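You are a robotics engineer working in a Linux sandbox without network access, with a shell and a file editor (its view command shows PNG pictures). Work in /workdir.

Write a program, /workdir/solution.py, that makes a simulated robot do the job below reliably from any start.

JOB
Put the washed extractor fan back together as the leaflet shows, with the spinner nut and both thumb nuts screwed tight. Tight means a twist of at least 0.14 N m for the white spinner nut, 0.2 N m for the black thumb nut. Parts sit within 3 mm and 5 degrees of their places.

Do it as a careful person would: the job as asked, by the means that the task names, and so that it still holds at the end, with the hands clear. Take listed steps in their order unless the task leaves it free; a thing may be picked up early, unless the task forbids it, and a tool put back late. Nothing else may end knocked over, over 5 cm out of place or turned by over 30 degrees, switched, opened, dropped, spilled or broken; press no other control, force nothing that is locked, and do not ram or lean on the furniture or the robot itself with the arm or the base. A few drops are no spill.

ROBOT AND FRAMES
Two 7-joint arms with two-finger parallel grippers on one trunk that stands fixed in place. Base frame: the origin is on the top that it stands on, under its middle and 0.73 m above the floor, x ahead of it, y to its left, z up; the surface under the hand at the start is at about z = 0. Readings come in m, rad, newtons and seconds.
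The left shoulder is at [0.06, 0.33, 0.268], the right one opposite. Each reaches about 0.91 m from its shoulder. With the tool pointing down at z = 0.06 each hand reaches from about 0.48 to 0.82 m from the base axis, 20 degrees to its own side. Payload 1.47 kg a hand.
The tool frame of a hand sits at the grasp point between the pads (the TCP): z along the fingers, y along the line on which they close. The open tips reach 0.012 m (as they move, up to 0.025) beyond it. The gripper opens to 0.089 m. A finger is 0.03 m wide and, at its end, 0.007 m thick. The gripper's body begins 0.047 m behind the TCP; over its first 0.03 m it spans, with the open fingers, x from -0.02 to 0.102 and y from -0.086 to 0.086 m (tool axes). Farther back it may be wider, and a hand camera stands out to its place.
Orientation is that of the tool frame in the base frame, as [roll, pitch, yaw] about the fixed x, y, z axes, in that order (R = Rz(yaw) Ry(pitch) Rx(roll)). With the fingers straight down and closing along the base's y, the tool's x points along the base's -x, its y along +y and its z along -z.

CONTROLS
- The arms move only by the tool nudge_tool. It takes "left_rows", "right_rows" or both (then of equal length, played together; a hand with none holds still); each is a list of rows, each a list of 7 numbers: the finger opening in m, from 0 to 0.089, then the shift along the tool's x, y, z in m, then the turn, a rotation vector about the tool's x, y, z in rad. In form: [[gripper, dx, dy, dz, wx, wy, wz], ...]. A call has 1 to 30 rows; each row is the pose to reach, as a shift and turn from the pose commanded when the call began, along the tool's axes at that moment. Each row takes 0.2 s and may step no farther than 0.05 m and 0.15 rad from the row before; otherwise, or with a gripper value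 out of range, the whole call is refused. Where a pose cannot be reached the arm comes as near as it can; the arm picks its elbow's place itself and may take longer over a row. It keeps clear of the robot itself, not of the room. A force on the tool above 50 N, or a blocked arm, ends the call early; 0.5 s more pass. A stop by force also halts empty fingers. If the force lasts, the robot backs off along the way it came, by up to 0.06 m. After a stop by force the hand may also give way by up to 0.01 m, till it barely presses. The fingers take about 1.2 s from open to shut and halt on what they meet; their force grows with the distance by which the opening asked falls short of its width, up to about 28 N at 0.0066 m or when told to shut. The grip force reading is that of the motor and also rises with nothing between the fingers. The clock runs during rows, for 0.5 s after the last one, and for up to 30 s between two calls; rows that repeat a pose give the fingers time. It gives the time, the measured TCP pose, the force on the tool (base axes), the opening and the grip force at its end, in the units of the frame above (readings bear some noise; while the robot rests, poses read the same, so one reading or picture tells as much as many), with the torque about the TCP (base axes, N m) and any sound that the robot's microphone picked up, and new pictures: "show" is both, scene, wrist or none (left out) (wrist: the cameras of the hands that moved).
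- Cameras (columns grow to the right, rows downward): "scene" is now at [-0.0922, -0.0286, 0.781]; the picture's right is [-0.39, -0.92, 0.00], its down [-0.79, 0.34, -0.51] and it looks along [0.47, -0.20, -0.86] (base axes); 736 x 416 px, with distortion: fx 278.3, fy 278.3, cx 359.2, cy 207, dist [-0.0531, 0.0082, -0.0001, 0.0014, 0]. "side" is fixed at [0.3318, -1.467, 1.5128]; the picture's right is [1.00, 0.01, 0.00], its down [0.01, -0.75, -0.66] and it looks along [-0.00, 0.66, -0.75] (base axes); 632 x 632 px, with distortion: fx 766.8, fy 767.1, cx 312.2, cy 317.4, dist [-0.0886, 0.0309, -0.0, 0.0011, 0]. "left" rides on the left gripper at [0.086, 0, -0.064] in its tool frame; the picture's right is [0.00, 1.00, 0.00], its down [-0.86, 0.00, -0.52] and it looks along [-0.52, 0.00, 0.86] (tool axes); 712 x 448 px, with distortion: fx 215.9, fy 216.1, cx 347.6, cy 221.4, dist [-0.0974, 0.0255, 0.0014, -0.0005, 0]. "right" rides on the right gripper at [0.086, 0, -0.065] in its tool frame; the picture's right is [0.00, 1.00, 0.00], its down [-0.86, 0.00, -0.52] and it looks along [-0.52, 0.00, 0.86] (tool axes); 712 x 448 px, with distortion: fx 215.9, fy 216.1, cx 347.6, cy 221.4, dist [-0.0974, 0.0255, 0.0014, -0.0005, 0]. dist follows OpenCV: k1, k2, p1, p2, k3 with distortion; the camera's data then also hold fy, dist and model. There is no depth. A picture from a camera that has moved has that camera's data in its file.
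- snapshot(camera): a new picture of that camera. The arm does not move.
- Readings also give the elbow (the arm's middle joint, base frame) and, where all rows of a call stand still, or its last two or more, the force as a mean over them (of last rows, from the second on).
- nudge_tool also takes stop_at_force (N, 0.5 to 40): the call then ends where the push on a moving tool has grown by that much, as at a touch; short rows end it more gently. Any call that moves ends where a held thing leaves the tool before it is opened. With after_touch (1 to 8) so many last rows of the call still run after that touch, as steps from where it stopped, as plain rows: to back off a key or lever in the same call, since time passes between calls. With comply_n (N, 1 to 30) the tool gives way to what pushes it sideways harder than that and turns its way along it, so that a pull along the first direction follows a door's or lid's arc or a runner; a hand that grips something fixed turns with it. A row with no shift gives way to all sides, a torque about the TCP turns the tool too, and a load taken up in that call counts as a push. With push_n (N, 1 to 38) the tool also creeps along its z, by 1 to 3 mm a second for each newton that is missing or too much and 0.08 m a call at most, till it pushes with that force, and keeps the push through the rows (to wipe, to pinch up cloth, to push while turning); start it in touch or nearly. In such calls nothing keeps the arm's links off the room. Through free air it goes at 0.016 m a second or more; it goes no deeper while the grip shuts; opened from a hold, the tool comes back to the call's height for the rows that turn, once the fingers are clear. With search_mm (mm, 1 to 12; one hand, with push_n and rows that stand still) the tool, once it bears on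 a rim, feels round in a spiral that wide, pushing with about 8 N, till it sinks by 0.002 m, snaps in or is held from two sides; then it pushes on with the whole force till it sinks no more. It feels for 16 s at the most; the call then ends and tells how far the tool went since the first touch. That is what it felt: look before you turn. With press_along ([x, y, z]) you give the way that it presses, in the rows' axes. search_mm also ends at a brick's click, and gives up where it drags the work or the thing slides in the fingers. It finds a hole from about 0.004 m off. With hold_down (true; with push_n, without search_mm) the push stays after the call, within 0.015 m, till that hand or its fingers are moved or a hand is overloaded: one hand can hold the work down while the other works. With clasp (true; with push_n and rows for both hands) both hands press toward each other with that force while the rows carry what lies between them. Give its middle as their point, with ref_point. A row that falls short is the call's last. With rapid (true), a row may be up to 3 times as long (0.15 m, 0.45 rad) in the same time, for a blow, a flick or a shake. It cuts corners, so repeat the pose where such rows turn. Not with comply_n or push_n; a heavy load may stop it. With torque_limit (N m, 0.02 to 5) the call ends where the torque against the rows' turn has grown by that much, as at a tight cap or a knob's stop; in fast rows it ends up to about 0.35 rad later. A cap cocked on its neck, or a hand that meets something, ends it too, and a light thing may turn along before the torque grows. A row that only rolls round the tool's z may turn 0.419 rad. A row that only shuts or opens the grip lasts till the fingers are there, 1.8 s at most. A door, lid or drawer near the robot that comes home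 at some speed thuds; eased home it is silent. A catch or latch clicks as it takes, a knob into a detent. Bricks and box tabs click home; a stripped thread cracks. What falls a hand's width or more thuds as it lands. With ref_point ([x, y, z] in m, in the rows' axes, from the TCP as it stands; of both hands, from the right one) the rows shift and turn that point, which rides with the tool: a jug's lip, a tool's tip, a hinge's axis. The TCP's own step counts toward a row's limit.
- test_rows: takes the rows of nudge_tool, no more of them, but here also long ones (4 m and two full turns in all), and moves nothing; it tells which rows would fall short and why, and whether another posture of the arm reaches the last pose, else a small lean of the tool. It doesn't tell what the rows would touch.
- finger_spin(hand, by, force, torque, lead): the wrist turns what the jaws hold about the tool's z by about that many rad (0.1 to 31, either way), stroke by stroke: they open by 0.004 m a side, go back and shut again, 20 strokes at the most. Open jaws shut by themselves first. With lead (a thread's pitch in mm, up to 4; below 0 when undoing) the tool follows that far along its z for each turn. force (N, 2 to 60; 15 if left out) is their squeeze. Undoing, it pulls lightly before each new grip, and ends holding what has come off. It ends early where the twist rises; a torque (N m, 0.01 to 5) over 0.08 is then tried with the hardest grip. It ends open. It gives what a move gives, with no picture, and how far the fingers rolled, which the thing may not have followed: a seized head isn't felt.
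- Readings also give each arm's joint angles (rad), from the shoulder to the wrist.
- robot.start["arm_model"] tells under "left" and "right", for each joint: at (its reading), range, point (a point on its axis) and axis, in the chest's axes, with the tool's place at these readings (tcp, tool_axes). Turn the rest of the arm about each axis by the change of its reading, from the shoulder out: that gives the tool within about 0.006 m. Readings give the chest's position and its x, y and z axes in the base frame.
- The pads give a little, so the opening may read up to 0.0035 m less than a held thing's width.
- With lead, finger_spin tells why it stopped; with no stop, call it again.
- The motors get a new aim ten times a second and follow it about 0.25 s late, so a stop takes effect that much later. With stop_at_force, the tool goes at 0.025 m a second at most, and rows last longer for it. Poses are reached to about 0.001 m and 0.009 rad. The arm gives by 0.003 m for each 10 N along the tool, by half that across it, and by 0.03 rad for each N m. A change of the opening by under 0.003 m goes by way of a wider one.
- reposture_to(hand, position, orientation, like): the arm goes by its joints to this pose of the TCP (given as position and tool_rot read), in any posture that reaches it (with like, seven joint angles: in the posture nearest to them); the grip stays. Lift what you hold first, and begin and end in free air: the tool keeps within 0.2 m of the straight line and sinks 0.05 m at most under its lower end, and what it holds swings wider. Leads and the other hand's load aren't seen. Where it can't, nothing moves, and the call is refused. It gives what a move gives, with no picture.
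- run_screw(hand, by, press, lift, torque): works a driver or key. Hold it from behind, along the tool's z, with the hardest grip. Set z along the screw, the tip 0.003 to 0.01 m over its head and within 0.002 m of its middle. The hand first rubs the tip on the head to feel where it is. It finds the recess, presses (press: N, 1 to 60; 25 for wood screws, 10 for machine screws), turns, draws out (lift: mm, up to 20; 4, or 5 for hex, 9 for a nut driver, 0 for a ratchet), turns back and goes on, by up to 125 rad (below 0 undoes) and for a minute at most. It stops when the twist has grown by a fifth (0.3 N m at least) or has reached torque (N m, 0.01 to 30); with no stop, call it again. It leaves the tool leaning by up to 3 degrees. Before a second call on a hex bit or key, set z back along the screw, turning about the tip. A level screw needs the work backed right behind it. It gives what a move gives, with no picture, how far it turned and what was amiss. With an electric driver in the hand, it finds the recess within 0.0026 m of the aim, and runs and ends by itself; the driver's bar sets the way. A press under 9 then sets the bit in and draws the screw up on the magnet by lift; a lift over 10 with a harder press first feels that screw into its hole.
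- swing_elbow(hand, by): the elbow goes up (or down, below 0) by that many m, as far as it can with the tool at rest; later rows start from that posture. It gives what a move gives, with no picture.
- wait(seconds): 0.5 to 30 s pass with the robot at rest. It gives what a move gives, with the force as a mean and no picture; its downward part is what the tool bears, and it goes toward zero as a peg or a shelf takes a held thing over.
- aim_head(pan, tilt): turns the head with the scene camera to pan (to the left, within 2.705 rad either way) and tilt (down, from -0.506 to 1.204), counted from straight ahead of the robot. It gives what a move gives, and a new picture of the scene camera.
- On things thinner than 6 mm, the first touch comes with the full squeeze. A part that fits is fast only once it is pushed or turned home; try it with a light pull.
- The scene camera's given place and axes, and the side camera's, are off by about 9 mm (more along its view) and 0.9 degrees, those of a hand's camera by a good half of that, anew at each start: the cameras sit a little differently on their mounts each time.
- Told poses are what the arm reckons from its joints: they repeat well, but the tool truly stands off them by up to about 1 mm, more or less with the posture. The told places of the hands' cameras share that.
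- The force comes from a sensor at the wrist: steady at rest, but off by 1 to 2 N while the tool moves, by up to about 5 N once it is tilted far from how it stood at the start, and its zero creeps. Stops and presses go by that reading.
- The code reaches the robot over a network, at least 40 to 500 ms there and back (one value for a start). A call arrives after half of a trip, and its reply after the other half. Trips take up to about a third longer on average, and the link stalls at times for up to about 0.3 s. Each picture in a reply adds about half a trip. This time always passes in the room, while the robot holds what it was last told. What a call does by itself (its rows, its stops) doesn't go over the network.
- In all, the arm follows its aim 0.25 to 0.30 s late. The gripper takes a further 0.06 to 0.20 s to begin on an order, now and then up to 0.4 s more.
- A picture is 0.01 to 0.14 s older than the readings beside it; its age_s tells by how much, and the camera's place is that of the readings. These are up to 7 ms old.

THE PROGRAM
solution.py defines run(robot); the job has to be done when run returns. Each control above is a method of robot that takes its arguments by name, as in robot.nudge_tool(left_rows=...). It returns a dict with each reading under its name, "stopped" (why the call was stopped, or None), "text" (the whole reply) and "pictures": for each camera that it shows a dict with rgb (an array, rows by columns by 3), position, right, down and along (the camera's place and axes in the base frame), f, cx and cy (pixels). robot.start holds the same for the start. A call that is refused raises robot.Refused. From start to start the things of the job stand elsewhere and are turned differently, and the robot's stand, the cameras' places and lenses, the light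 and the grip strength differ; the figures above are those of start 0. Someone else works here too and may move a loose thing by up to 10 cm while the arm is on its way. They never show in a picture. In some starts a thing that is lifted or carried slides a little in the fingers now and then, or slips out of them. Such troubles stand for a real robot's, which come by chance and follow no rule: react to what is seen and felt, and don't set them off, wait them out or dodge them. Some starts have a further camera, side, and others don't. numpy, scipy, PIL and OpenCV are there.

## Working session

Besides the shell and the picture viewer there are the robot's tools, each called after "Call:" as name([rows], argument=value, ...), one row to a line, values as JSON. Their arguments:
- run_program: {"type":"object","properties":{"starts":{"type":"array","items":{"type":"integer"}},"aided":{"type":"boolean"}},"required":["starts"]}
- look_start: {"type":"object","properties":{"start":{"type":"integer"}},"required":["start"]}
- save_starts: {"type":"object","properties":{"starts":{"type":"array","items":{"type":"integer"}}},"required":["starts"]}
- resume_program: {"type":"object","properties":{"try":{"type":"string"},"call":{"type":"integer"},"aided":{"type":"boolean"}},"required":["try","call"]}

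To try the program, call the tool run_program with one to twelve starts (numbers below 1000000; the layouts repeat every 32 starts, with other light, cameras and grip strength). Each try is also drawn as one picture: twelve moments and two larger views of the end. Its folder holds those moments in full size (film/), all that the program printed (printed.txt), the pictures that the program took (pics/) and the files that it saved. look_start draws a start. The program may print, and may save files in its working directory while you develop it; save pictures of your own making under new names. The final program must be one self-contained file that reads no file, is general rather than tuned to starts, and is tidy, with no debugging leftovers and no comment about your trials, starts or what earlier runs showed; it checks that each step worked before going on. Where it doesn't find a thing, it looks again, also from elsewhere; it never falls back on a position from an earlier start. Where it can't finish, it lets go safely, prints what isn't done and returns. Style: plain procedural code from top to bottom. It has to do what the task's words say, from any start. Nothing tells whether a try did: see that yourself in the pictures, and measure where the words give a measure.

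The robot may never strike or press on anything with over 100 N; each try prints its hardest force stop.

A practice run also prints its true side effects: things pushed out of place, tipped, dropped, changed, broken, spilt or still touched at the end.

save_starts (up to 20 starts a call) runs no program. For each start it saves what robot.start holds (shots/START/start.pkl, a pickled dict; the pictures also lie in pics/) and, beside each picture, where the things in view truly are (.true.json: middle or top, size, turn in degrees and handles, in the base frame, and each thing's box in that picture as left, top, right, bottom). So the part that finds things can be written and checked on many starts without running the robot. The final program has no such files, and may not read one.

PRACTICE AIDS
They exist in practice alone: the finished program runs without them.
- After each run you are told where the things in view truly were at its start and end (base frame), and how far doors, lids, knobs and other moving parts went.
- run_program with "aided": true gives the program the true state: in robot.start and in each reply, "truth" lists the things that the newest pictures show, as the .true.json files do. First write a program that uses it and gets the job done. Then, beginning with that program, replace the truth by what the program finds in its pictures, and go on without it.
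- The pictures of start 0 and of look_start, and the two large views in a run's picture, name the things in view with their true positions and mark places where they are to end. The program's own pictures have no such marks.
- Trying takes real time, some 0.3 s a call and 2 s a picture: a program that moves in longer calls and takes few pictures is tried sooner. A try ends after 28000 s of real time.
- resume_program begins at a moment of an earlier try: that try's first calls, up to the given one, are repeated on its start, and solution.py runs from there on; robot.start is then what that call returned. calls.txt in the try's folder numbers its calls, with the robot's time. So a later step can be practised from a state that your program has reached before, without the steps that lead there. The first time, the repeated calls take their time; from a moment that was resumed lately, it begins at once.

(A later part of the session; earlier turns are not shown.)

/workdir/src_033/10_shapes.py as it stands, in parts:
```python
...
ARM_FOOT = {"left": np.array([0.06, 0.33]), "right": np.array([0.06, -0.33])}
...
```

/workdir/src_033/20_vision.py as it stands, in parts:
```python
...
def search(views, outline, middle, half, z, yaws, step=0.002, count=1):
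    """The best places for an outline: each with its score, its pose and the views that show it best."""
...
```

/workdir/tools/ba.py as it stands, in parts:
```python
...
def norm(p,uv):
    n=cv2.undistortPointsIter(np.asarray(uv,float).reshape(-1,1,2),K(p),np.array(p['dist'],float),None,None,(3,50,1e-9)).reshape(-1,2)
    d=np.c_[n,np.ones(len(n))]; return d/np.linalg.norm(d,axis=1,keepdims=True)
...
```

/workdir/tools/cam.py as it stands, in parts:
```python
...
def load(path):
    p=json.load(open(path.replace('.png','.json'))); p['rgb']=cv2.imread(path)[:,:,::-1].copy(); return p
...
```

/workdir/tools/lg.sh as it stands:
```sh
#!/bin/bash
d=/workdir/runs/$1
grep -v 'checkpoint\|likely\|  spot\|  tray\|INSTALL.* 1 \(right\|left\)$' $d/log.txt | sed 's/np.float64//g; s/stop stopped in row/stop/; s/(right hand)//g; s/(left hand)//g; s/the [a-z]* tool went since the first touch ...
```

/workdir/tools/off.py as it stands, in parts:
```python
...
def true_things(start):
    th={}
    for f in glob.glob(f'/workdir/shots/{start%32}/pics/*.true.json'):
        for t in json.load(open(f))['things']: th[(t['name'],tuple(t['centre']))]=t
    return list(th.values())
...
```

```bash
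cd /workdir && tools/lg.sh 033_start76 200 | head -12; grep -A8 "test_rows" runs/033_start76/calls_full.txt | head -40 | cut -c1-400; cat tools/t_plan.py 2>/dev/null || ls tools *.py
```

```text
[0 c0 v-1] INSTALL collar 0 None
[52 c29 v12] frame right [329.5 -198.6 0. 0.] [0.1 2.2 0.1 -0.6 0.3 0.]
[61 c32 v13] TROUBLE no hold is within reach [156.6 -106.8 174.5 -33.] F[-0.1 0.2 0.4] gap 88.8
[61 c32 v13] INSTALL collar 1 None
[64 c35 v14] TROUBLE no hold is within reach [157.5 -106.9 174.8 -33.3] F[-0.2 -0.2 0.3] gap 88.8
[64 c35 v14] INSTALL collar 2 None
[67 c38 v15] TROUBLE no hold is within reach [157.5 -106.9 174.8 -33.3] F[-0.2 -0.3 0.4] gap 88.8
[67 c38 v15] INSTALL collar 3 None
[69 c41 v16] TROUBLE no hold is within reach [157.5 -107.1 175.6 -33.3] F[0.3 0.3 0.2] gap 88.8
[69 c41 v16] INSTALL collar 4 None
[72 c44 v17] TROUBLE no hold is within reach [157.5 -106.9 175.7 -33.3] F[0.2 0.1 -0.1] gap 88.8
[72 c44 v17] INSTALL collar 5 None
## 32 test_rows {'right_rows': '13 rows, last [ 0.089   0.0373  0.1358  0.1423 -0.7182 -0.2728 -2.3276]'} 
 right hand would fall short: row 11, 12, 13 (row 11: the arm would meet the robot's body; short by 0.017 m and 0.07 rad; no clear posture reaches the last pose from here; it does with the tool turned by [-0.122, 0.419, -0.297] rad about the base axes)
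## 33 nudge_tool {'right_rows': '1 rows, last [ 0.089   0.0014 -0.0003 -0.0001  0.0004 -0.0013  0.0063]'} 
 time_s: 64.1
left_position: [0.1385, 0.6813, 0.2804]
left_tool_rot: [-3.141, -0.006, 1.349]
left_ft_force: [0.3, -0.4, 0.1]
left_moment: [0.05, 0.04, 0.0]
left_finger_gap: 0.0888
--
## 35 test_rows {'right_rows': '13 rows, last [ 0.089   0.0366  0.1359  0.1424 -0.7236 -0.2674 -2.344 ]'} 
 right hand would fall short: row 11, 12, 13 (row 11: the arm would meet the robot's body; short by 0.017 m and 0.07 rad; no clear posture reaches the last pose from here; it does with the tool turned by [-0.122, 0.419, -0.297] rad about the base axes)
## 36 nudge_tool {'right_rows': '1 rows, last [ 0.089  -0.0005  0.0001 -0.0001  0.0004 -0.001  -0.0019]'} 
 time_s: 66.8
left_position: [0.1385, 0.6813, 0.2804]
left_tool_rot: [-3.141, -0.006, 1.349]
left_ft_force: [0.2, -0.1, 0.2]
left_moment: [0.01, 0.04, 0.0]
left_finger_gap: 0.0888
--
## 38 test_rows {'right_rows': '13 rows, last [ 0.089   0.0368  0.136   0.1424 -0.7237 -0.2672 -2.3444]'} 
 right hand would fall short: row 11, 12, 13 (row 11: the arm would meet the robot's body; short by 0.018 m and 0.07 rad; no clear posture reaches the last pose from here; it does with the tool turned by [-0.122, 0.419, -0.297] rad about the base axes)
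## 39 nudge_tool {'right_rows': '1 rows, last [ 0.089   0.0001 -0.     -0.      0.0004 -0.001   0.0005]'} 
 time_s: 69.3
left_position: [0.1385, 0.6813, 0.2804]
left_tool_rot: [-3.141, -0.006, 1.349]
left_ft_force: [0.3, 0.0, 0.0]
left_moment: [0.0, 0.04, 0.0]
left_finger_gap: 0.0888
--
## 41 test_rows {'right_rows': '13 rows, last [ 0.089   0.0373  0.1358  0.1425 -0.7147 -0.2772 -2.3078]'} 
 right hand would fall short: row 11, 12, 13 (row 11: the arm would meet the robot's body; short by 0.015 m and 0.052 rad; no clear posture reaches the last pose from here; it does with the tool turned by [-0.105, 0.419, -0.297] rad about the base axes)
## 42 nudge_tool {'right_rows': '1 rows, last [ 0.089   0.0003 -0.0001  0.0001  0.0009  0.001   0.0015]'} 
 time_s: 71.9
left_position: [0.1385, 0.6813, 0.2804]
left_tool_rot: [-3.141, -0.006, 1.349]
left_ft_force: [0.4, -0.1, 0.1]
left_moment: [0.0, 0.06, 0.0]
left_finger_gap: 0.0888
--
exec(open('/workdir/tools/off.py').read())
import re,time
def within_reach(*a): return True
def dbg(*a):
    if 'spot' not in a[0]: print('    ',*a)
run,name=sys.argv[1:3]
V=load_run(run); L=open(f'/workdir/runs/{run}/log.txt').read()
n=np.array(re.search(r'frame right \[([^\]]*)\]',L)[1].split(),float); FAN.pose=upright(*n[:3]/1000,np.radians(n[3]))
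MOUNT['right']=V[14]['mount']; track_tray(V[:8])
done=[]
for m in re.finditer(r'v(\d+)\]\s+spot '+name+r' \S+ \[([^\]]*)\] (\S+)',L):
    if float(m[3])<.6: continue
    n=np.array(m[2].split(),float); p=upright(*n[:3]/1000,np.radians(n[3])); v=V[int(m[1])]
    if any(apart(p,q)<.005 for q in done): continue
    done.append(p); track_tray([v]); t=time.time()
    try: plan_grasp(None,PARTS[name],p,v)
    except Trouble as e: print('   ',mm(p),e)
    print('     t',round(time.time()-t,1))
```

View /workdir/runs/033_start76/film.png

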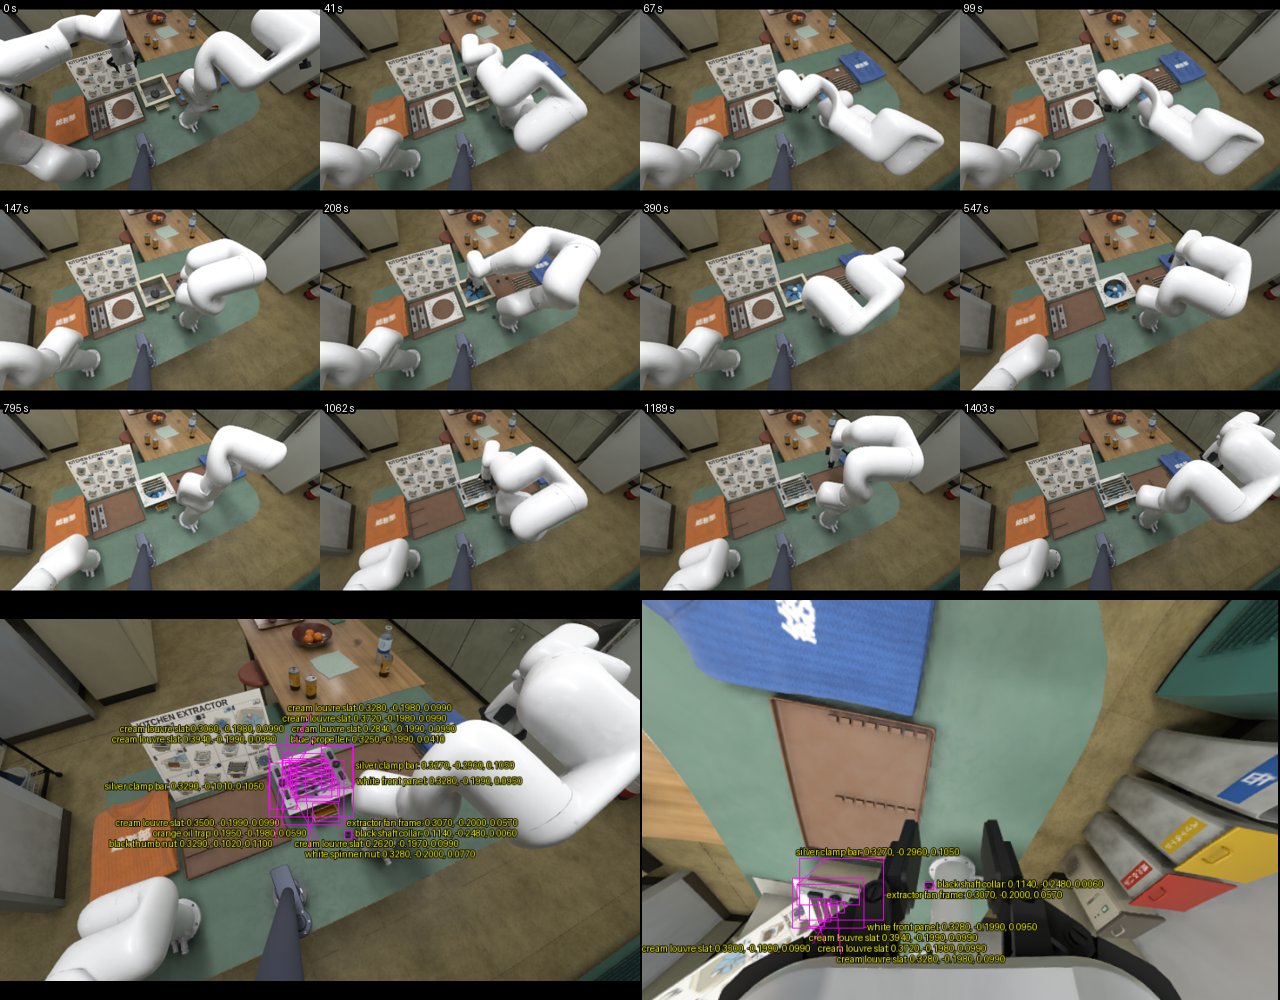

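```bash
cd /workdir && for r in 027_start12 024_start12 024_start14; do echo == $r; grep -i "choice\|grasp\|hold" runs/$r/log.txt | head -5 | cut -c1-200; done; echo; python3 - <<'EOF'
exec(open('/workdir/tools/off.py').read())
for s in range(32):
    o=[]
    for t in true_things(s):
        r=np.linalg.norm(np.array(t['centre'][:2])-ARM_FOOT['right'])
        if r<0.19 and 'slat' not in t['name']: o.append((t['name'].split()[-2]+t['name'].split()[-1],round(r*1000),[round(c*1000) for c in t['centre'][:2]]))
    fr=[t for t in true_things(s) if 'frame' in t['name']][0]
    if o: print(s,[round(c*1000) for c in fr['centre'][:2]],o)
EOF
```

```text
== 027_start12
[55 c34 v13]   choice 0.66 [ 114.  -247.3    2.   105.5] [ 17.3   0.  -30.7   0.  -30.1  -0. ] of 7
[81 c46 v16]   choice 0.69 [ 112.2 -253.8    2.    89.4] [ 12.3   0.  -30.7   0.  -30.1  -0. ] of 4
[94 c55 v17]   choice 0.05 [ 82.8 -89.    0.   84.6] [ 12.5   0.  -31.5  -0.  -30.1  -0. ] of 1344
[112 c62 v18]   choice 0.03 [ 82.2 -89.7   2.   30.9] [  0.    0.  -27.5   0.    0.    0. ] of 457
[143 c79 v22]   choice 0.59 [ 262.4 -414.6    0.3  -75. ] [  0.    0.  -38.5   0.    0.    0. ] of 125
== 024_start12
[51 c29 v11]   choice 0.65 [ 114.1 -247.2    2.   104.3] [ 17.3   0.  -30.7   0.  -30.1  -0. ] of 7
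[70 c36 v13]   choice 0.6 [ 263.  -414.8    1.1  -75. ] [  0.    0.  -38.5   0.    0.    0. ] of 126
[78 c41 v15]   choice 0.02 [ 406.1 -615.2    5.4 -165. ] [  0.    0.  -28.5   0.    0.    0. ] of 594
[89 c46 v17]   choice 0.51 [  64.7 -527.3   -1.5 -105.2] [  0.    0.  -44.5   0.    0.    0. ] of 1
[99 c51 v19]   choice 0.16 [ 369.3 -411.6    2.   -93.6] [  0.    0.  -30.5   0.    0.    0. ] of 393
== 024_start14
[58 c29 v11]   choice 0.03 [ 403.6 -369.     2.   -90. ] [  0.    0.  -27.5   0.    0.    0. ] of 255
[66 c34 v13]   choice 0.59 [ 263.5 -414.     0.2  -15. ] [  0.    0.  -38.5   0.    0.    0. ] of 126
[78 c39 v15]   choice 0.6 [ 136.9 -398.3    3.2  -60. ] [ 10.7   0.  -30.6   0.  -25.8  -0. ] of 62
[139 c70 v29]   choice 0.37 [ 406.  -624.1    3.1  -90.3] [  0.    0.  -44.5   0.    0.    0. ] of 2
[148 c75 v31]   choice 0.03 [ 404.6 -537.9    2.   -90.1] [  0.    0.  -30.5   0.    0.    0. ] of 567

0 [301, -201] [('shaftcollar', 163, [156, -462])]
1 [357, 50] [('shaftcollar', 157, [191, -243])]
5 [307, -200] [('shaftcollar', 147, [132, -458])]
6 [307, -200] [('thumbnut', 121, [118, -224])]
8 [357, 50] [('spinnernut', 152, [180, -237])]
11 [307, -200] [('spinnernut', 188, [138, -501])]
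12 [307, -200] [('shaftcollar', 98, [114, -248])]
14 [307, -200] [('spinnernut', 99, [134, -396]), ('thumbnut', 186, [151, -492])]
17 [307, -200] [('shaftcollar', 135, [144, -224])]
18 [307, -200] [('thumbnut', 178, [69, -508])]
19 [307, 100] [('thumbnut', 111, [84, -222])]
26 [307, -200] [('shaftcollar', 146, [109, -192]), ('spinnernut', 174, [6, -495])]
29 [307, -200] [('spinnernut', 152, [130, -465])]
30 [307, -200] [('spinnernut', 152, [146, -455])]
```

```bash
cd /workdir && tools/lg.sh 033_start82 210 | awk '/slat does not go/{c++} /INSTALL slat 0/{n++} n>=3' | grep -v "track\| load\|choice" | sed -n '1,200p' | awk '/TROUBLE/{f=1} f' | head -90
```

```text
[534 c212 v53] TROUBLE the slat does not go into its place [349.7 -197.6 125.6 -89.3] F[-0.5 -0.3 3.3] gap 4.0
[534 c212 v53] INSTALL slat 2 right
[538 c214 v53] gauged -8.7 [426.9 -200.6 125.5 -89.7] F[0.3 -0.2 0.3] gap 4.0 stop 5 force
[538 c214 v53] INSTALL slat 3 right
[539 c216 v54] in hand [0.2 -0.7 0. 0. 0. 0.1] 0.89 step 0.127 nominal [348.4 -200.5 116.5 -89.9] truth [([347,-200],[116,135],0.0,0)]
[543 c219 v54] lowered 0.1 [349.6 -198.1 125.6 -89.6] F[0.1 -0.1 0.3] gap 4.0 stop 4 force
[546 c222 v55] check [((-1.5),(0.92)),((-0.6),(0.85)),((16.6),(0.19))] truth [([350,-198],[89,108],0.0,0)]
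[546 c222 v55] INSTALL slat 0 None
[563 c227 v57] hover [203.1 -589.8 4. -90.2] 1.0 truth [([203,-590],[4,23],0.0,0)]
[569 c232 v57] shut [202.9 -590.3 31.5 -90.1] F[-0.2 0.1 0.1] gap 4.0
[575 c236 v58] in hand [1. 0.8 0. 0. 0. -0.2] 0.71 step 0.114 nominal [328.8 -199.3 115.5 -90.1] truth [([329,-199],[116,135],0.0,0)]
[579 c239 v58] lowered -0.2 [328. -198.9 116.3 -89.7] F[-0.1 -0.2 0.2] gap 4.0 stop 4 force
[582 c242 v59] check [((-0.9),(0.91)),((-0.8),(0.91)),((14.6),(0.2))] truth [([330,-198],[89,108],0.0,0)]
[582 c242 v59] INSTALL slat 0 None
[598 c247 v61] hover [225.1 -590. 3. -90.2] 0.94 truth [([225,-590],[4,23],0.0,0)]
[604 c252 v61] shut [225.2 -590.3 31.6 -90.2] F[-0.2 0.1 0.1] gap 4.0
[607 c254 v61] TROUBLE the slat slipped out of the fingers [225.7 -590.7 159.7 -90.2] F[-0.3 -0.4 0.1] gap 0.0 stop 7 : the held thing left the tool;
[607 c255 v62] then [([330,-198],[89,108],0.0,0),([214,-587],[4,18],-5.0,115),([374,-198],[89,108],0.0,0),([351,-198],[89,108],0.0,0),([291,-590],[4,23],0.0,0),([396,-198],[89,108],0.0,0),([335,-590],[4,23],0.0
[607 c255 v62] INSTALL slat 1 None
[614 c260 v64] hover [290.8 -589.8 4.7 -90.3] 0.94 truth [([291,-590],[4,23],0.0,0)]
[620 c265 v64] shut [290.7 -589.6 31.1 -90.3] F[-0.1 0. -0.2] gap 4.0
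[623 c267 v64] INSTALL slat 2 right
[627 c269 v65] in hand [1. 1. 0. 0. -0. -0.3] 0.86 step 0.13 nominal [308.2 -199.1 114.5 -90.3] truth [([308,-200],[105,124],0.0,0)]
[629 c271 v65] lowered 9.6 [307.4 -198. 125.7 -89.8] F[0.1 -0.3 0.7] gap 4.0 stop 4 force
[631 c272 v65] pushed 9.4 [307.3 -197.4 125.5 -89.8] F[0.4 -0.5 2.3] gap 4.0
[648 c273 v65] searched 9.1 [305.6 -196.9 125.2 -90.7] F[2.3 -1.2 7.1] gap 4.0
[650 c274 v65] pushed 9.1 [305.3 -196.7 125.2 -90.6] F[1.2 -1.6 5.4] gap 4.0
[655 c275 v65] searched 8.8 [308.2 -200. 124.9 -90.8] F[-0.6 -0.9 1.6] gap 4.0 stop 3 : it sank and bears again,or i
[656 c276 v65] pushed 8.8 [308.1 -199.1 124.9 -90.7] F[-2.3 -1.4 5.1] gap 4.0
[656 c276 v65] TROUBLE the slat does not go into its place [308.1 -199.1 124.9 -90.7] F[-2.3 -1.4 5.1] gap 4.0
[656 c276 v65] INSTALL slat 3 right
[660 c278 v65] gauged -8.9 [428.8 -198.7 125. -90.] F[0. 0.2 0.3] gap 4.0 stop 5 force
[660 c278 v65] INSTALL slat 4 right
[662 c280 v66] in hand [1.2 -0.1 0. 0. -0. 0.1] 0.79 step 0.132 nominal [307.7 -199.8 115.7 -90.2] truth [([307,-200],[116,136],0.0,1)]
[665 c282 v66] lowered 0.0 [307.7 -198. 125. -90.5] F[-0.2 -0.4 0.3] gap 4.0 stop 4 force
[668 c285 v67] check [((-1.1),(0.96)),((-1.0),(0.96)),((13.5),(0.19))] truth [([308,-199],[89,108],0.0,0)]
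[668 c285 v67] INSTALL slat 0 None
[675 c290 v69] hover [335. -590. 1.9 -90.4] 0.94 truth [([335,-590],[4,23],0.0,0)]
[681 c295 v69] shut [334.5 -590.7 31.2 -90.3] F[0.1 -0.1 -0.1] gap 4.0
[687 c299 v70] in hand [0.5 1. 0. -0. -0. -0.3] 0.71 step 0.134 nominal [284.9 -200.6 115.1 -90.3] truth [([285,-200],[115,134],0.0,0)]
[690 c301 v70] lowered -0.2 [285.6 -199.6 116. -90.3] F[-0.1 0.1 0.4] gap 4.0 stop 4 force
[693 c304 v71] check [((-0.3),(0.91)),((-0.3),(0.76)),((16.7),(0.17))] truth [([286,-199],[89,108],0.0,0)]
[693 c304 v71] INSTALL slat 0 None
[717 c317 v77] hover [213.5 -587.3 7.6 -94.9] 0.4 truth [([214,-587],[4,18],-5.0,115)]
[717 c317 v77] TROUBLE the slat is no longer where it was [219.2 -545.5 47.3 -95.] F[-0.2 -0.1 -0.1] gap 27.6
[717 c317 v77] INSTALL slat 1 None
[742 c332 v84] hover [213.6 -587. 7.3 -94.9] 0.4 truth [([214,-587],[4,18],-5.0,115)]
[742 c332 v84] TROUBLE the slat is no longer where it was [218.3 -542.3 63.1 -94.8] F[-0.2 0.2 0.2] gap 28.4
[742 c332 v84] INSTALL slat 2 None
[769 c349 v92] hover [213.4 -586.5 7.5 -94.8] 0.42 truth [([214,-587],[4,18],-5.0,115)]
[773 c352 v92] shut [217.2 -541.5 29.1 -94.7] F[-0.4 -0.3 1.1] gap 18.8
[776 c354 v92] INSTALL slat 3 right
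[785 c357 v93] passing [334.2 62.7 235.6 0.] F[0.1 0.8 -0.3] gap 27.6 [286.7 -6.3 195.1 -0.2] F[0.5 0. 0.] gap 4.0 [([333,5],[165,201],96.0,134)] [331.6 1.2 174.1 -0.1]
[790 c360 v93] passed False [334.7 82.8 255.4 0.2] F[0.8 0.7 -0.6] gap 27.6 [286.6 -7.1 193.7 -0.4] F[0.4 0.1 -0.4] gap 4.0
[794 c361 v93] TROUBLE the left hand did not get hold of the slat [286.6 -7.1 193.8 -0.4] F[0.2 -0.1 -0.2] gap 4.0
[794 c361 v93] INSTALL slat 4 right
[800 c364 v94] passing [332. 61.6 234.3 -0.3] F[0.3 0.7 -0.6] gap 27.6 [286.7 -7.2 193.9 -0.4] F[0.4 0.2 0.2] gap 4.0 [([333,4],[163,200],96.0,134)] [331.6 -0.4 172.7 -0.4]
[805 c367 v94] passed False [332.8 81. 253.2 -0.2] F[0.8 0.3 -0.7] gap 27.6 [286.3 -8.6 191.7 -0.4] F[0.2 -0.2 0.] gap 4.0
[809 c368 v94] TROUBLE the left hand did not get hold of the slat [286.4 -8.5 191.9 -0.4] F[0.4 -0.3 -0.3] gap 4.0
[809 c368 v94] INSTALL slat 5 right
[814 c369 v94] go: out of reach [212.1 -543.4 58.3 -95.2] F[0.1 0. 0.] gap 4.0 [-0.991,-0.36,0.056,2.967,0.014,0.538,0.712] 
[817 c371 v94] repostured [-0.953,-0.754,0.016,2.606,0.01,1.292,0.709]
[820 c373 v94] set down [214. -586. 19.4 -94.7] [217.7 -541. 41.1 -94.7] F[0.1 -0.2 0.] gap 4.0 stop 6 force
[824 c375 v94] INSTALL slat 6 None
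[830 c380 v96] hover [215.1 -582.6 3.6 -95.1] 0.82 truth [([214,-588],[4,23],-5.0,180)]
[836 c385 v96] shut [215. -583.3 31.5 -95.] F[0.2 0. 0.2] gap 4.0
[839 c387 v96] INSTALL slat 7 right
[842 c389 v97] in hand [6.2 0.9 -0. 0. -0. -0.1] 0.75 step 0.148 nominal [264.5 -200.2 115.4 -90.6] truth [([265,-205],[115,134],-1.0,180)]
[845 c391 v97] lowered 0.1 [263.9 -194.5 116.6 -90.5] F[0.1 0.1 0.8] gap 4.0 stop 4 force
[848 c394 v98] check [((-0.8),(0.69)),((-1.0),(0.58)),((15.6),(0.08))] truth [([264,-198],[89,108],-1.0,180)]
[848 c394 v98] INSTALL clamp bar 0 None
[864 c400 v100] hover [308.2 204. 12. 0.3] 0.86 truth [([308,203],[12,28],0.0,0)]
[868 c403 v100] shut [260.2 203.8 42.7 0.1] F[0.6 0.3 -0.4] gap 14.0
[875 c407 v101] in hand [0. -1.2 0.3 -0. -2.5 0.1] 0.88 nominal [328.7 -253.6 146.1 -0.6] truth [([329,-253],[141,163],-1.0,2)] gap 0.014
[882 c410 v101] lowered -0.4 [280.8 -297. 128.5 -0.3] F[0.6 1.1 -0.3] gap 14.0 stop 6 force
[885 c413 v102] check [((-1.7),(0.75)),((3.2),(0.76)),((3.2),(0.75))] truth [([329,-298],[98,114],0.0,0)]
[885 c413 v102] INSTALL clamp bar 0 None
[896 c418 v104] hover [308.3 260.1 12.6 0.4] 0.8 truth [([308,259],[12,28],0.0,0)]
[900 c421 v104] shut [261. 259.9 42.9 0.6] F[0.6 0.7 -0.1] gap 14.0
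[906 c425 v105] in hand [-1.3 -0.7 1.1 0. -0.7 -0.1] 0.72 nominal [329.3 -148.5 146.7 0.1] truth [([329,-149],[147,163],0.0,0)] gap 0.014
[914 c428 v105] lowered 13.9 [282.6 -103.1 143.7 -0.5] F[-0.3 0.8 -0.9] gap 14.0 stop 4 force
[916 c429 v105] pushed 13.9 [282.7 -103.3 143.6 -0.5] F[-3.2 2. 3.6] gap 14.0
[919 c430 v105] searched 7.6 [282.4 -101.7 138.4 -1.4] F[1.1 1.1 0.7] gap 14.0 stop 3 : it sank and bears again,or is
[921 c431 v105] pushed 7.4 [282.6 -101.8 138.3 -1.3] F[0.5 1.5 2.4] gap 14.0
[938 c432 v105] searched 6.8 [278.6 -95. 136.9 -4.7] F[1.6 -1.2 3.9] gap 14.0
[940 c433 v105] pushed 6.8 [278.6 -94.9 136.9 -4.8] F[0.8 -1.8 2.5] gap 14.0
[940 c433 v105] TROUBLE the clamp bar does not go into its place [278.6 -94.9 136.9 -4.8] F[0.8 -1.8 2.5] gap 14.0
[940 c433 v105] INSTALL clamp bar 2 left
[941 c435 v106] in hand [1.4 0.4 -0.8 -0. -0.3 -0.2] 0.65 nominal [329.1 -145.7 143.8 -0.4] truth [([330,-147],[145,162],-1.0,0)] gap 0.014
[948 c438 v106] lowered 14.5 [280.6 -100.4 143.7 0.4] F[0.1 0.8 -1.2] gap 14.0 stop 4 force
```

```bash
cd /workdir && grep -A2 "test_rows" runs/033_start71/calls_full.txt | grep "fall short" | cut -c1-300 | sort | uniq -c | sort -rn | head -5; grep -A7 "INSTALL clamp bar 0" runs/033_start71/log.txt | tail -8 | cut -c1-200; echo; tools/lg.sh 033_start71 200 | grep -B9 -A12 "TROUBLE the slat" | grep -v "track\|load"; echo == 35; tools/lg.sh 033_start35 200 | grep -B12 -A9 "TROUBLE the fan" | head -60
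```

```text
     14  left hand would fall short: row 13, 14, 15, 19 (row 13: the arm would meet the robot's body; short by 0.0 m and 0.541 rad; another posture of the arm reaches the last pose)
      3  left hand would fall short: row 13, 14, 15, 19 (row 13: the arm would meet the robot's body; short by 0.001 m and 0.559 rad; another posture of the arm reaches the last pose)
      3  left hand would fall short: row 13, 14, 15, 19 (row 13: the arm would meet the robot's body; short by 0.0 m and 0.489 rad; another posture of the arm reaches the last pose)
[874 c358 v87] INSTALL clamp bar 0 None
[874 c358 v87] likely clamp bar [(np.float64(1.26), [247.3, 204.9]), (np.float64(0.87), [357.1, -40.8]), (np.float64(0.79), [261.2, 205.2]), (np.float64(0.77), [356.3, 151.7])]
[883 c360 v88]   spot clamp bar 0.86 [247.5 204.9  14.    1.2] 0.99 0.55 
[883 c360 v88]   spot clamp bar 0.54 [261.1 205.4  15.    1.3] 0.58 0.55 
[883 c360 v88]   spot clamp bar 0.52 [234.3 204.8  14.7   1.2] 0.63 0.55 
[883 c360 v88]   spot clamp bar 0.5 [328.  206.3  10.9   1.1] 0.55 0.55 
[883 c360 v88]   spot clamp bar 0.5 [283.4 205.6  12.4   1.2] 0.49 0.55 
[883 c360 v88]   spot clamp bar 0.5 [213.9 204.3  14.8   1.3] 0.51 0.55 

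[530 c198 v57] in hand [-0.2 1.2 0. -0. 0. 0.1] 0.75 step 0.117 nominal [442.4 -198.8 116. -89.8] truth [([442,-199],[106,125],0.0,2)]
[534 c201 v57] lowered 10.3 [445. -199.8 126.8 -90.3] F[0.3 0.2 1.] gap 4.0 stop 3 force
[536 c202 v57] pushed 10.2 [444.8 -199. 126.7 -90.3] F[0.6 -0.2 2.6] gap 4.0
[553 c203 v57] searched 10.1 [445.4 -197.3 126.6 -90.8] F[-2.1 -0.9 8.] gap 4.0
[555 c204 v57] pushed 10.1 [445.9 -197.4 126.6 -90.3] F[-1. -0.3 3.9] gap 4.0
[560 c205 v57] searched 9.9 [442.8 -200. 126.4 -90.5] F[1.3 0.2 0.8] gap 4.3 stop 3 : it sank and bears again,or i
[562 c206 v57] pushed 9.9 [443.2 -199.9 126.4 -90.5] F[-0.9 -0.2 6.6] gap 4.0
[562 c206 v57] TROUBLE the slat does not go into its place [443.2 -199.9 126.4 -90.5] F[-0.9 -0.2 6.6] gap 4.0
[562 c206 v57] INSTALL slat 2 right
[566 c208 v57] gauged -10.5 [477.4 -199.7 127. -90.4] F[0. -0.2 0.6] gap 4.0 stop 5 force
[566 c208 v57] INSTALL slat 3 right
[568 c210 v58] in hand [0.5 -0.1 0. -0. -0. 0.1] 0.89 step 0.125 nominal [445.7 -198.7 116.5 -89.8] truth [([444,-199],[117,136],0.0,0)]
[571 c212 v58] lowered 5.6 [444. -198.3 132.6 -90.4] F[0.1 0.2 0.1] gap 4.0 stop 4 force
[573 c213 v58] pushed -0.6 [444.5 -198.1 126.4 -90.4] F[-2.5 0. 7.3] gap 4.0
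[576 c216 v59] check [((-1.7),(0.85)),((-1.7),(0.83)),((16.6),(0.15))] truth [([445,-198],[89,108],0.0,0)]
[576 c216 v59] INSTALL slat 0 None
[591 c218 v59] repostured [-0.782,-0.454,0.019,2.412,0.007,1.185,1.686]
[592 c221 v60] choice 0.08 [275.8 -590. 2.6 -90.2] [0. 0. -27.5 0. 0. 0.] 0 of 34
== 35
[482 c191 v50] hover [287.8 -589.5 2.4 -90.2] 0.93 truth [([289,-590],[4,23],0.0,0)]
[489 c196 v50] shut [287.4 -589.4 30.7 -90.3] F[0.4 0. -0.1] gap 4.1
[490 c197 v50] load 0.2
[495 c200 v51] in hand [0.5 -1.3 0. 0. -0. -0.1] 0.81 step 0.146 nominal [368.1 -198.7 117. -88.7] truth [([368,-199],[117,136],1.0,0)]
[495 c200 v51] track [327. -200.2 0. -0.1] 0.38 151 truth [([307,-200],[0,114],0.0,0)]
[498 c202 v52] track [327.4 -200.8 0. 0.2] 0.8 135 truth [([307,-200],[0,114],0.0,0)]
[500 c204 v53] in hand [-0.2 0.6 0. 0. -0. 0.] 0.72 step 0.15 nominal [371. -200.5 115.8 -89.6] truth [([372,-201],[115,135],0.0,0)]
[500 c204 v53] track [326.7 -200.7 0. 0.2] 0.4 151 truth [([307,-200],[0,114],0.0,0)]
[502 c206 v54] track [327.1 -200.7 0. 0.1] 0.8 130 truth [([307,-200],[0,114],0.0,0)]
[504 c208 v55] in hand [0. -0.2 0. -0. 0. 0.2] 0.69 step 0.147 nominal [371.4 -200.8 115.5 -90.] truth [([372,-201],[115,135],0.0,0)]
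[504 c208 v55] track [327.4 -199.9 0. -0.1] 0.34 151 truth [([307,-200],[0,114],0.0,0)]
[506 c210 v56] track [327.2 -200.9 0. 0.1] 0.8 130 truth [([307,-200],[0,114],0.0,0)]
[506 c210 v56] TROUBLE the fan does not stay put [327.4 -320.5 266.6 -90.] F[0.1 0.2 0.3] gap 4.1
[506 c210 v56] INSTALL slat 2 right
[511 c212 v56] gauged 0.0 [428.6 -201. 115.7 -90.] F[0.5 -0.4 0.9] gap 4.1 stop 7 force
[511 c212 v56] INSTALL slat 3 right
[513 c214 v57] in hand [0. -0.4 0. -0. -0. 0.7] 0.72 step 0.137 nominal [370.2 -200.4 115.2 -90.2] truth [([371,-201],[115,134],0.0,0)]
[513 c214 v57] track [326.3 -200.9 0. 0.3] 0.36 151 truth [([307,-200],[0,114],0.0,0)]
[515 c216 v58] track [327.5 -200.9 0. 0.1] 0.83 129 truth [([307,-200],[0,114],0.0,0)]
[517 c218 v59] in hand [0.5 0.4 0. 0. -0. -0.7] 0.72 step 0.146 nominal [371.5 -200.1 116.3 -89.9] truth [([373,-201],[116,135],-1.0,0)]
[517 c218 v59] track [327.2 -200.3 0. -0.1] 0.38 151 truth [([307,-200],[0,114],0.0,0)]
[519 c220 v60] track [327.2 -200.5 0. 0.2] 0.79 130 truth [([307,-200],[0,114],0.0,0)]
[521 c222 v61] in hand [0. 0.1 0. 0. -0. -0.] 0.72 step 0.149 nominal [371. -200. 116.4 -90.2] truth [([372,-200],[116,136],0.0,0)]
[521 c222 v61] track [327.4 -199.9 0. -0.] 0.33 151 truth [([307,-200],[0,114],0.0,0)]
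[523 c224 v62] track [327.7 -201.5 0. 0.2] 0.78 130 truth [([307,-200],[0,114],0.0,0)]
[523 c224 v62] TROUBLE the fan does not stay put [328. -319.9 266.5 -90.2] F[-0.3 0.3 -0.3] gap 4.1
[523 c224 v62] INSTALL slat 4 right
[528 c226 v62] gauged 0.2 [428.4 -200.4 115.5 -89.9] F[0.2 0.1 0.8] gap 4.1 stop 7 force
[528 c226 v62] INSTALL slat 5 right
[530 c228 v63] in hand [-0.5 -0.7 0. -0. -0. 0.7] 0.66 step 0.139 nominal [371.2 -201.7 115.8 -89.8] truth [([372,-202],[116,135],0.0,0)]
[530 c228 v63] track [327.3 -200.1 0. -0.] 0.36 151 truth [([307,-200],[0,114],0.0,0)]
[532 c230 v64] track [327.3 -200.8 0. 0.2] 0.81 130 truth [([307,-200],[0,114],0.0,0)]
[534 c232 v65] in hand [0.2 -0.2 0. -0. -0. -0.] 0.72 step 0.141 nominal [371.5 -200.7 115.9 -90.] truth [([373,-202],[116,135],-1.0,0)]
[534 c232 v65] track [326.3 -200.4 0. 0.2] 0.41 151 truth [([307,-200],[0,114],0.0,0)]
[536 c234 v65] lowered 7.9 [371.5 -199.9 123.4 -90.7] F[0.5 0.2 0.5] gap 4.1 stop 4 force
```

```bash
cd /workdir && echo == 84; tools/lg.sh 033_start84 200 | awk '/INSTALL spinner nut 0/{p=1} /in hand/{if(p){print;exit}} p'; for s in 78 104; do echo == $s; tools/lg.sh 033_start$s 200 | awk '/INSTALL oil trap 0/{p=1} /INSTALL panel/{p=0} p' | grep -v "load\|choice"; done
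```

```text
== 84
[110 c69 v20] INSTALL spinner nut 0 None
[115 c72 v21] choice 0.3 [145.6 -148.1 1.7 -15.] [-8. 0. -28.5 0. 0. 0.] 0 of 86
[118 c74 v22] hover [145.2 -148.2 -0. -15.] 0.77 truth [([145,-147],[0,20],187.0,0)]
[121 c76 v22] TROUBLE a finger came down on something beside the spinner nut [137.4 -145.6 62.6 -15.2] F[-0.2 -0.1 -0.4] gap 44.0
[121 c76 v22] INSTALL spinner nut 1 None
[122 c80 v23] choice 0.92 [145.7 -147.9 1.5 -15.] [-8. 0. -28.5 0. 0. 0.] 1 of 83
[126 c82 v24] hover [145.1 -148.3 -0.6 -15.] 0.77 truth [([145,-147],[0,20],187.0,0)]
[128 c84 v24] TROUBLE a finger came down on something beside the spinner nut [138.1 -146.4 63.8 -15.] F[-0.3 -0.1 -0.3] gap 44.0
[128 c84 v24] INSTALL spinner nut 2 None
[130 c89 v25] choice 1.51 [145.8 -148.1 1.2 -15.] [-8. 0. -28.5 0. 0. 0.] 2 of 80
[134 c91 v26] hover [145.3 -148.3 -0.4 -15.] 0.79 truth [([145,-147],[0,20],187.0,0)]
[136 c93 v26] TROUBLE a finger came down on something beside the spinner nut [138.3 -146. 60.3 -14.9] F[-0.3 0. -0.2] gap 44.4
[136 c93 v26] INSTALL spinner nut 3 None
[138 c98 v27] choice 2.09 [145.7 -148. 1.4 -15.] [-8. 0. -28.5 0. 0. 0.] 2 of 83
[141 c100 v28] hover [145.3 -148.4 0.1 -15.] 0.82 truth [([145,-147],[0,20],187.0,0)]
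[143 c102 v28] TROUBLE a finger came down on something beside the spinner nut [137.1 -146.2 62.8 -15.2] F[-0.1 -0.1 -0.3] gap 44.0
[143 c102 v28] INSTALL spinner nut 4 None
[145 c108 v29] choice 2.71 [145.9 -147.9 2.3 -45.] [-2.6 0. -30.7 0. -34.4 -0.] 3 of 86
[151 c110 v30] hover [144.8 -148.3 -2.1 -45.] 0.51 truth [([145,-147],[0,20],187.0,0)]
[156 c113 v30] shut [143.1 -146.5 30.3 -45.2] F[-0.2 0.4 -0.5] gap 31.6
[157 c114 v30] load 0.1
[159 c115 v30] INSTALL spinner nut 5 right
[159 c116 v30] choice 0.46 [388.3 -244.1 4. 14.7] [-2.9 0. -30.3 -0. -34.4 -0.] 0 of 229
[167 c118 v30] set down [388.5 -243.3 4. 14.8] [385.6 -244. 34.3 14.7] F[-0.3 0.4 0.6] gap 31.6 stop 7 force
[171 c120 v30] INSTALL spinner nut 6 None
[175 c122 v30] repostured [0.351,-0.449,0.024,2.409,0.009,1.183,1.686]
[176 c125 v31] choice 0.13 [387.7 -246.1 8.5 -90.] [0. 0. -28.5 0. 0. 0.] 0 of 693
[180 c127 v32] hover [387.1 -245.3 3.5 -90.] 0.9 truth [([387,-244],[4,24],247.0,0)]
[185 c130 v32] shut [388.3 -245.4 32.9 -89.9] F[0. 0.1 0.] gap 31.6
[186 c131 v32] load 0.1
[188 c132 v32] INSTALL spinner nut 7 right
[193 c135 v33] in hand [-3.1 0.9 -0. 0. 0. 0.] 0.64 nominal [329.3 -1.1 94.6 45.7] truth [([328,-2],[95,115],23.0,0)] gap 0.0316
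== 78
[292 c147 v40] INSTALL oil trap 0 None
[302 c152 v42] hover [405.3 -625.5 3.3 -90.4] 0.8 truth [([405,-625],[4,34],0.0,0)]
[307 c155 v42] shut [417.7 -643.8 45. -90.4] F[0.1 0. -0.2] gap 2.8
[317 c160 v43] in hand [16.4 -0.2 0.3 -0. -0.7 -0.] 0.77 nominal [196.3 -200.7 74.8 89.8] truth [([196,-202],[75,105],180.0,0)] gap 0.0028
[317 c160 v43] track [329. -201.8 0. -0.2] 0.9 192 truth [([307,-200],[0,114],0.0,0)]
[322 c162 v43] lowered 17.0 [183.8 -199.5 102.1 89.9] F[0. 0.1 -0.5] gap 2.8
[323 c163 v43] pushed 17.0 [183.8 -199.4 102.1 89.9] F[0.1 0.1 -0.5] gap 2.8
[335 c164 v43] searched 16.2 [184. -199.7 101.3 89.9] F[0.2 -0.1 -0.6] gap 2.8
[336 c165 v43] pushed 16.2 [184. -199.7 101.3 89.9] F[0.1 -0.1 -0.8] gap 2.8
[349 c166 v43] searched 16.2 [184. -199.7 101.3 89.9] F[0.1 -0.1 -0.3] gap 2.8
[350 c167 v43] pushed 16.2 [184. -199.7 101.3 89.9] F[0.1 -0.1 -0.4] gap 2.8
[350 c167 v43] TROUBLE the oil trap does not go into its place [184. -199.7 101.3 89.9] F[0.1 -0.1 -0.4] gap 2.8
[350 c167 v43] INSTALL oil trap 2 right
[352 c169 v44] in hand [8.7 0.4 0.5 0. 1.7 0.] 0.69 nominal [195.7 -201.8 74.5 89.9] truth [([196,-219],[74,105],180.0,1)] gap 0.0028
[352 c169 v44] track [329.1 -201.7 0. -0.2] 0.94 192 truth [([307,-200],[0,114],0.0,0)]
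[357 c171 v44] lowered 17.6 [183.5 -207.8 103.4 89.9] F[0.3 0. -0.4] gap 2.8
[358 c172 v44] pushed 16.4 [183.3 -208. 102.2 89.9] F[0.3 -0.2 -0.4] gap 2.8
[359 c173 v44] searched 15.0 [183.4 -208.1 100.8 89.9] F[0.3 0. -0.3] gap 2.8 stop 3 : the arm was blocked (arm near
[360 c174 v44] pushed 15.0 [183.4 -208.1 100.8 89.9] F[0.3 -0.2 -0.3] gap 2.8
[372 c175 v44] searched 15.0 [183.4 -208.1 100.8 89.9] F[0.3 0. -0.4] gap 2.8
[373 c176 v44] pushed 15.0 [183.4 -208.1 100.8 89.9] F[0.3 0. -0.4] gap 2.8
[373 c176 v44] TROUBLE the oil trap does not go into its place [183.4 -208.1 100.8 89.9] F[0.3 0. -0.4] gap 2.8
[373 c176 v44] INSTALL oil trap 3 right
[383 c179 v44] set down [403.9 -626.4 3.6 -90.3] [416.8 -619.7 45.3 -90.3] F[-0.1 -0.2 0.9] gap 2.8 stop 7 force
[387 c181 v44] INSTALL oil trap 4 None
[392 c186 v46] hover [405.8 -600.5 3.5 -90.6] 0.72 truth [([406,-600],[4,34],0.0,0)]
[396 c189 v46] shut [418.2 -618.5 44.4 -90.6] F[0.2 -0.1 -0.3] gap 2.8
[400 c191 v46] INSTALL oil trap 5 right
[406 c194 v47] in hand [-1.8 -0.3 -0.3 0. -0.8 0.3] 0.72 nominal [195.7 -202.3 74.9 90.] truth [([195,-203],[75,105],180.0,0)] gap 0.0028
[406 c194 v47] track [329.2 -201.6 0. -0.2] 0.89 192 truth [([307,-200],[0,114],0.0,0)]
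[410 c196 v47] lowered 0.6 [184. -182. 84.7 90.] F[0. -0.2 0.1] gap 2.8 stop 5 force
[413 c199 v48] track [329.1 -201.6 0. -0.2] 0.87 192 truth [([307,-200],[0,114],0.0,0)]
[413 c199 v48] check [((-0.2),(0.87)),((-0.0),(0.87)),((-0.3),(0.83))] truth [([196,-200],[44,74],180.0,0)]
== 104
[353 c108 v26] INSTALL oil trap 0 None
[364 c113 v28] hover [562.8 -369. 0.6 -91.2] 0.91 truth [([562,-367],[0,30],-1.0,0)]
[369 c116 v28] shut [575.6 -387.1 40.2 -91.3] F[-0.3 -0.1 -0.2] gap 2.7
[380 c121 v29] in hand [-1.2 -0.2 -1. -0. -4.8 1.1] 0.76 nominal [247.4 48.8 75.5 90.] truth [([246,48],[75,106],180.0,0)] gap 0.0027
[380 c121 v29] track [380.4 49.1 0. 0.] 0.71 188 truth [([358,50],[0,114],0.0,0)]
[384 c123 v29] lowered 19.0 [234.6 66. 102.2 91.3] F[-0.7 -0.6 -0.1] gap 2.7 stop 3 force
[386 c124 v29] pushed 18.1 [234.2 66.9 101.2 91.2] F[-2.2 -0.9 3.4] gap 3.3
[388 c125 v29] searched 11.3 [234.2 66. 95.2 90.9] F[-0.7 -1.6 0.] gap 2.7 stop 3 : it sank and bears again,or i
[390 c126 v29] pushed 10.9 [234.6 65.9 94.7 90.8] F[-1.5 -3.6 4.2] gap 2.7
[393 c127 v29] searched 5.7 [233.5 65.5 89.1 90.8] F[0.6 -1.1 1.1] gap 2.7 stop 3 : it sank and bears again,or i
[395 c128 v29] pushed 5.7 [233.9 66.4 89. 90.7] F[-0.5 -1.5 4.3] gap 2.7
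[395 c128 v29] TROUBLE the oil trap does not go into its place [233.9 66.4 89. 90.7] F[-0.5 -1.5 4.3] gap 2.7
[395 c128 v29] INSTALL oil trap 2 right
[397 c130 v30] in hand [0.3 -0.2 -0.1 -0. -0.5 0.2] 0.76 nominal [247.2 48.9 71.8 90.2] truth [([247,50],[66,103],181.0,5)] gap 0.0027
[397 c130 v30] track [380.5 49.1 0. 0.] 0.77 192 truth [([358,50],[0,114],0.0,0)]
[401 c133 v30] lowered 19.3 [235.2 65.8 102.3 91.] F[-0.9 -0.4 0.7] gap 3.3 stop 2 force
[403 c134 v30] pushed 19.0 [234.9 66.1 102.1 91.3] F[-3. -0.9 3.2] gap 3.3
[406 c135 v30] searched 10.7 [233.4 65.1 94.3 91.5] F[-0.1 -0.9 0.] gap 3.3 stop 3 : it sank and bears again,or i
[408 c136 v30] pushed 10.3 [233.3 65. 93.9 91.5] F[-1.4 -3.3 3.9] gap 3.3
[419 c137 v30] searched 2.7 [233.9 68.2 84.4 91.4] F[0.1 -0.2 0.3] gap 2.7 stop 3 : it sank and bears again,or i
[421 c138 v30] pushed 2.5 [233.9 68.4 84.3 91.4] F[-1. 0.8 2.4] gap 2.7
[424 c141 v31] track [380.4 49.2 0. 0.] 0.71 192 truth [([358,50],[0,114],0.0,0)]
[424 c141 v31] check [((-0.2),(0.98)),((-0.2),(0.98)),((11.5),(0.55))] truth [([246,50],[44,74],181.0,0)]
```

```bash
cd /workdir && python3 - <<'EOF'
import re,glob,pickle,numpy as np
np.set_printoptions(suppress=True,linewidth=200,precision=4)
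s=pickle.load(open('shots/0/start.pkl','rb'))
m=s['arm_model']['right']
print(m.keys())
for k,v in m.items():
    if isinstance(v,list) and isinstance(v[0],dict):
        for j in v: print(j)
    else: print(k,v)
rows=[]
for f in glob.glob('runs/0[23]*/calls_full.txt'):
    for c in open(f).read().split('## ')[1:]:
        j=re.search(r'right_joint angles: (\[.*\])',c); p=re.search(r'right_position: (\[.*\])',c); r=re.search(r'right_tool_rot: (\[.*\])',c)
        if j and p:
            j=eval(j[1]); rows.append((j[3],f.split('/')[1],j,eval(p[1]),eval(r[1]),'blocked' if 'blocked' in c else 'short' if 'short' in c else ''))
rows.sort(reverse=True)
seen=set()
for r in rows:
    key=(r[1],round(r[3][0]*50),round(r[3][1]*50),r[5])
    if key in seen: continue
    seen.add(key)
    if len(seen)<22 or r[5]: print(r[1],r[2],r[3],np.round(r[4],2),round(float(np.hypot(r[3][0]-.06,r[3][1]+.33)),3),r[5])
EOF
```

```text
dict_keys(['at', 'range', 'point', 'axis', 'slides', 'tcp', 'tool_axes'])
at [-1.38632, -0.26896, -0.14102, 2.02214, -0.03962, 1.38422, 1.62403]
range [[-3.05433, 3.05433], [-2.02458, 2.05949], [-3.05433, 3.05433], [-0.05236, 3.15905], [-3.05433, 3.05433], [-1.65806, 3.10669], [-3.05433, 3.05433]]
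point [[0.06, -0.33, 0.0], [0.06, -0.33, 0.0], [0.0457, -0.2534, 0.2825], [0.0476, -0.3041, 0.2963], [0.0641, -0.6546, 0.3095], [0.0641, -0.6546, 0.3095], [0.0682, -0.7306, 0.2127]]
axis [[0.0, 0.0, 1.0], [0.983, 0.1834, 0.0], [-0.0488, 0.2613, 0.964], [0.9981, 0.0484, 0.0374], [0.0544, -0.9815, -0.1837], [0.9985, 0.0557, -0.0016], [-0.0014, -0.002, -1.0]]
slides [False, False, False, False, False, False, False]
tcp [0.068, -0.7309, 0.0629]
tool_axes [[-1.0, -0.0025, 0.0015], [-0.0025, 1.0, -0.0019], [-0.0014, -0.002, -1.0]]
033_start95 [0.024, -0.836, -0.569, 3.164, -0.581, 0.815, 1.607] [0.245, -0.3903, 0.0635] [-3.14 -0.   -1.57] 0.195 
033_start84 [0.124, -0.632, -0.784, 3.163, -0.805, 0.611, 1.726] [0.2465, -0.392, 0.0316] [-3.14  0.   -1.57] 0.197 
033_start78 [0.618, -1.112, 0.265, 3.163, 0.279, 1.082, -0.962] [0.1843, -0.2, 0.1056] [ 3.14 -0.01  1.57] 0.18 
033_start64 [1.251, -1.058, -0.574, 3.163, -0.571, 1.018, -0.328] [0.1764, -0.1824, 0.088] [ 3.14 -0.02  1.59] 0.188 
026_start4 [1.19, -1.162, -0.593, 3.163, -0.59, 1.124, -0.377] [0.1842, -0.1981, 0.0963] [ 3.14 -0.02  1.58] 0.181 
033_start84 [0.918, -0.773, 0.419, 3.161, 0.431, 0.75, 1.166] [0.1381, -0.1463, 0.0638] [-3.14  0.   -0.26] 0.2 short
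033_start78 [0.52, -1.129, 0.419, 3.161, 0.435, 1.103, -1.063] [0.1838, -0.1994, 0.1021] [ 3.14 -0.01  1.57] 0.18 short
033_start78 [0.471, -1.154, 0.466, 3.161, 0.459, 1.145, -1.103] [0.1834, -0.2081, 0.1008] [-3.14  0.01  1.57] 0.173 blocked
028_start38 [-1.351, -0.457, 0.241, 3.161, 0.246, 0.44, 1.785] [0.1325, -0.5247, 0.0283] [ 3.14 -0.    3.14] 0.208 
028_start32 [-0.531, -0.696, -0.864, 3.161, -0.682, 0.757, 0.969] [0.1564, -0.4679, 0.03] [-3.14  0.15 -1.63] 0.168 
028_start32 [-1.293, -0.749, 0.412, 3.161, 0.469, 0.876, 0.229] [0.1568, -0.4661, 0.0527] [ 3.14  0.15 -1.57] 0.167 short
028_start3 [1.131, -0.953, -0.431, 3.161, -0.433, 0.925, -0.436] [0.1846, -0.1837, 0.0843] [ 3.14 -0.01  1.57] 0.192 
026_start4 [0.539, -1.079, 0.419, 3.161, 0.426, 1.061, -1.04] [0.184, -0.1979, 0.0964] [-3.14 -0.    1.57] 0.181 short
033_start84 [0.92, -0.742, 0.419, 3.159, 0.422, 0.728, 1.173] [0.1382, -0.1461, 0.0602] [ 3.14 -0.   -0.26] 0.2 
033_start82 [0.667, -0.918, 0.325, 3.159, 0.335, 0.895, -0.916] [0.1839, -0.1817, 0.084] [-3.14 -0.01  1.57] 0.193 
030_start33 [0.354, -1.138, -0.796, 3.159, -1.33, 0.508, 2.334] [0.3722, -0.3347, 0.1752] [-2.43 -0.   -1.58] 0.312 short
027_start12 [0.843, -0.892, 0.089, 3.159, 0.07, 0.874, -0.737] [0.1826, -0.1802, 0.0858] [3.13 0.01 1.59] 0.194 
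028_start58 [1.649, -0.599, -0.55, 3.157, -0.531, 0.812, 0.07] [0.1103, -0.1905, 0.0288] [-3.14  0.23  1.57] 0.148 
028_start58 [0.709, -0.904, 0.271, 3.157, 0.279, 0.881, -0.876] [0.1838, -0.1802, 0.0844] [ 3.14 -0.01  1.57] 0.194 
028_start37 [-0.656, -0.681, -0.82, 3.157, -0.59, 0.822, 0.754] [0.1332, -0.4606, 0.0289] [ 3.14  0.22 -1.57] 0.15 
033_start78 [0.599, -0.942, 0.419, 3.156, 0.435, 0.925, -0.988] [0.184, -0.182, 0.0847] [ 3.14 -0.01  1.57] 0.193 
028_start38 [0.611, -0.948, 0.41, 3.152, 0.417, 0.935, -0.967] [0.1828, -0.1823, 0.0864] [ 3.14 -0.    1.57] 0.192 short
033_start78 [-0.548, -0.74, -0.072, 2.96, -0.082, 1.45, -0.035] [0.1374, -0.3982, 0.1224] [-3.14  0.53 -0.52] 0.103 blocked
027_start1 [-1.655, 1.899, 1.559, 2.939, -1.339, 1.957, 1.403] [0.1996, -0.2447, 0.035] [ 3.14  0.3  -0.02] 0.164 short
028_start40 [3.06, -1.056, -1.606, 1.672, -1.061, 1.485, 0.841] [0.3916, 0.1221, 0.1743] [-3.14 -0.    0.72] 0.561 short
```

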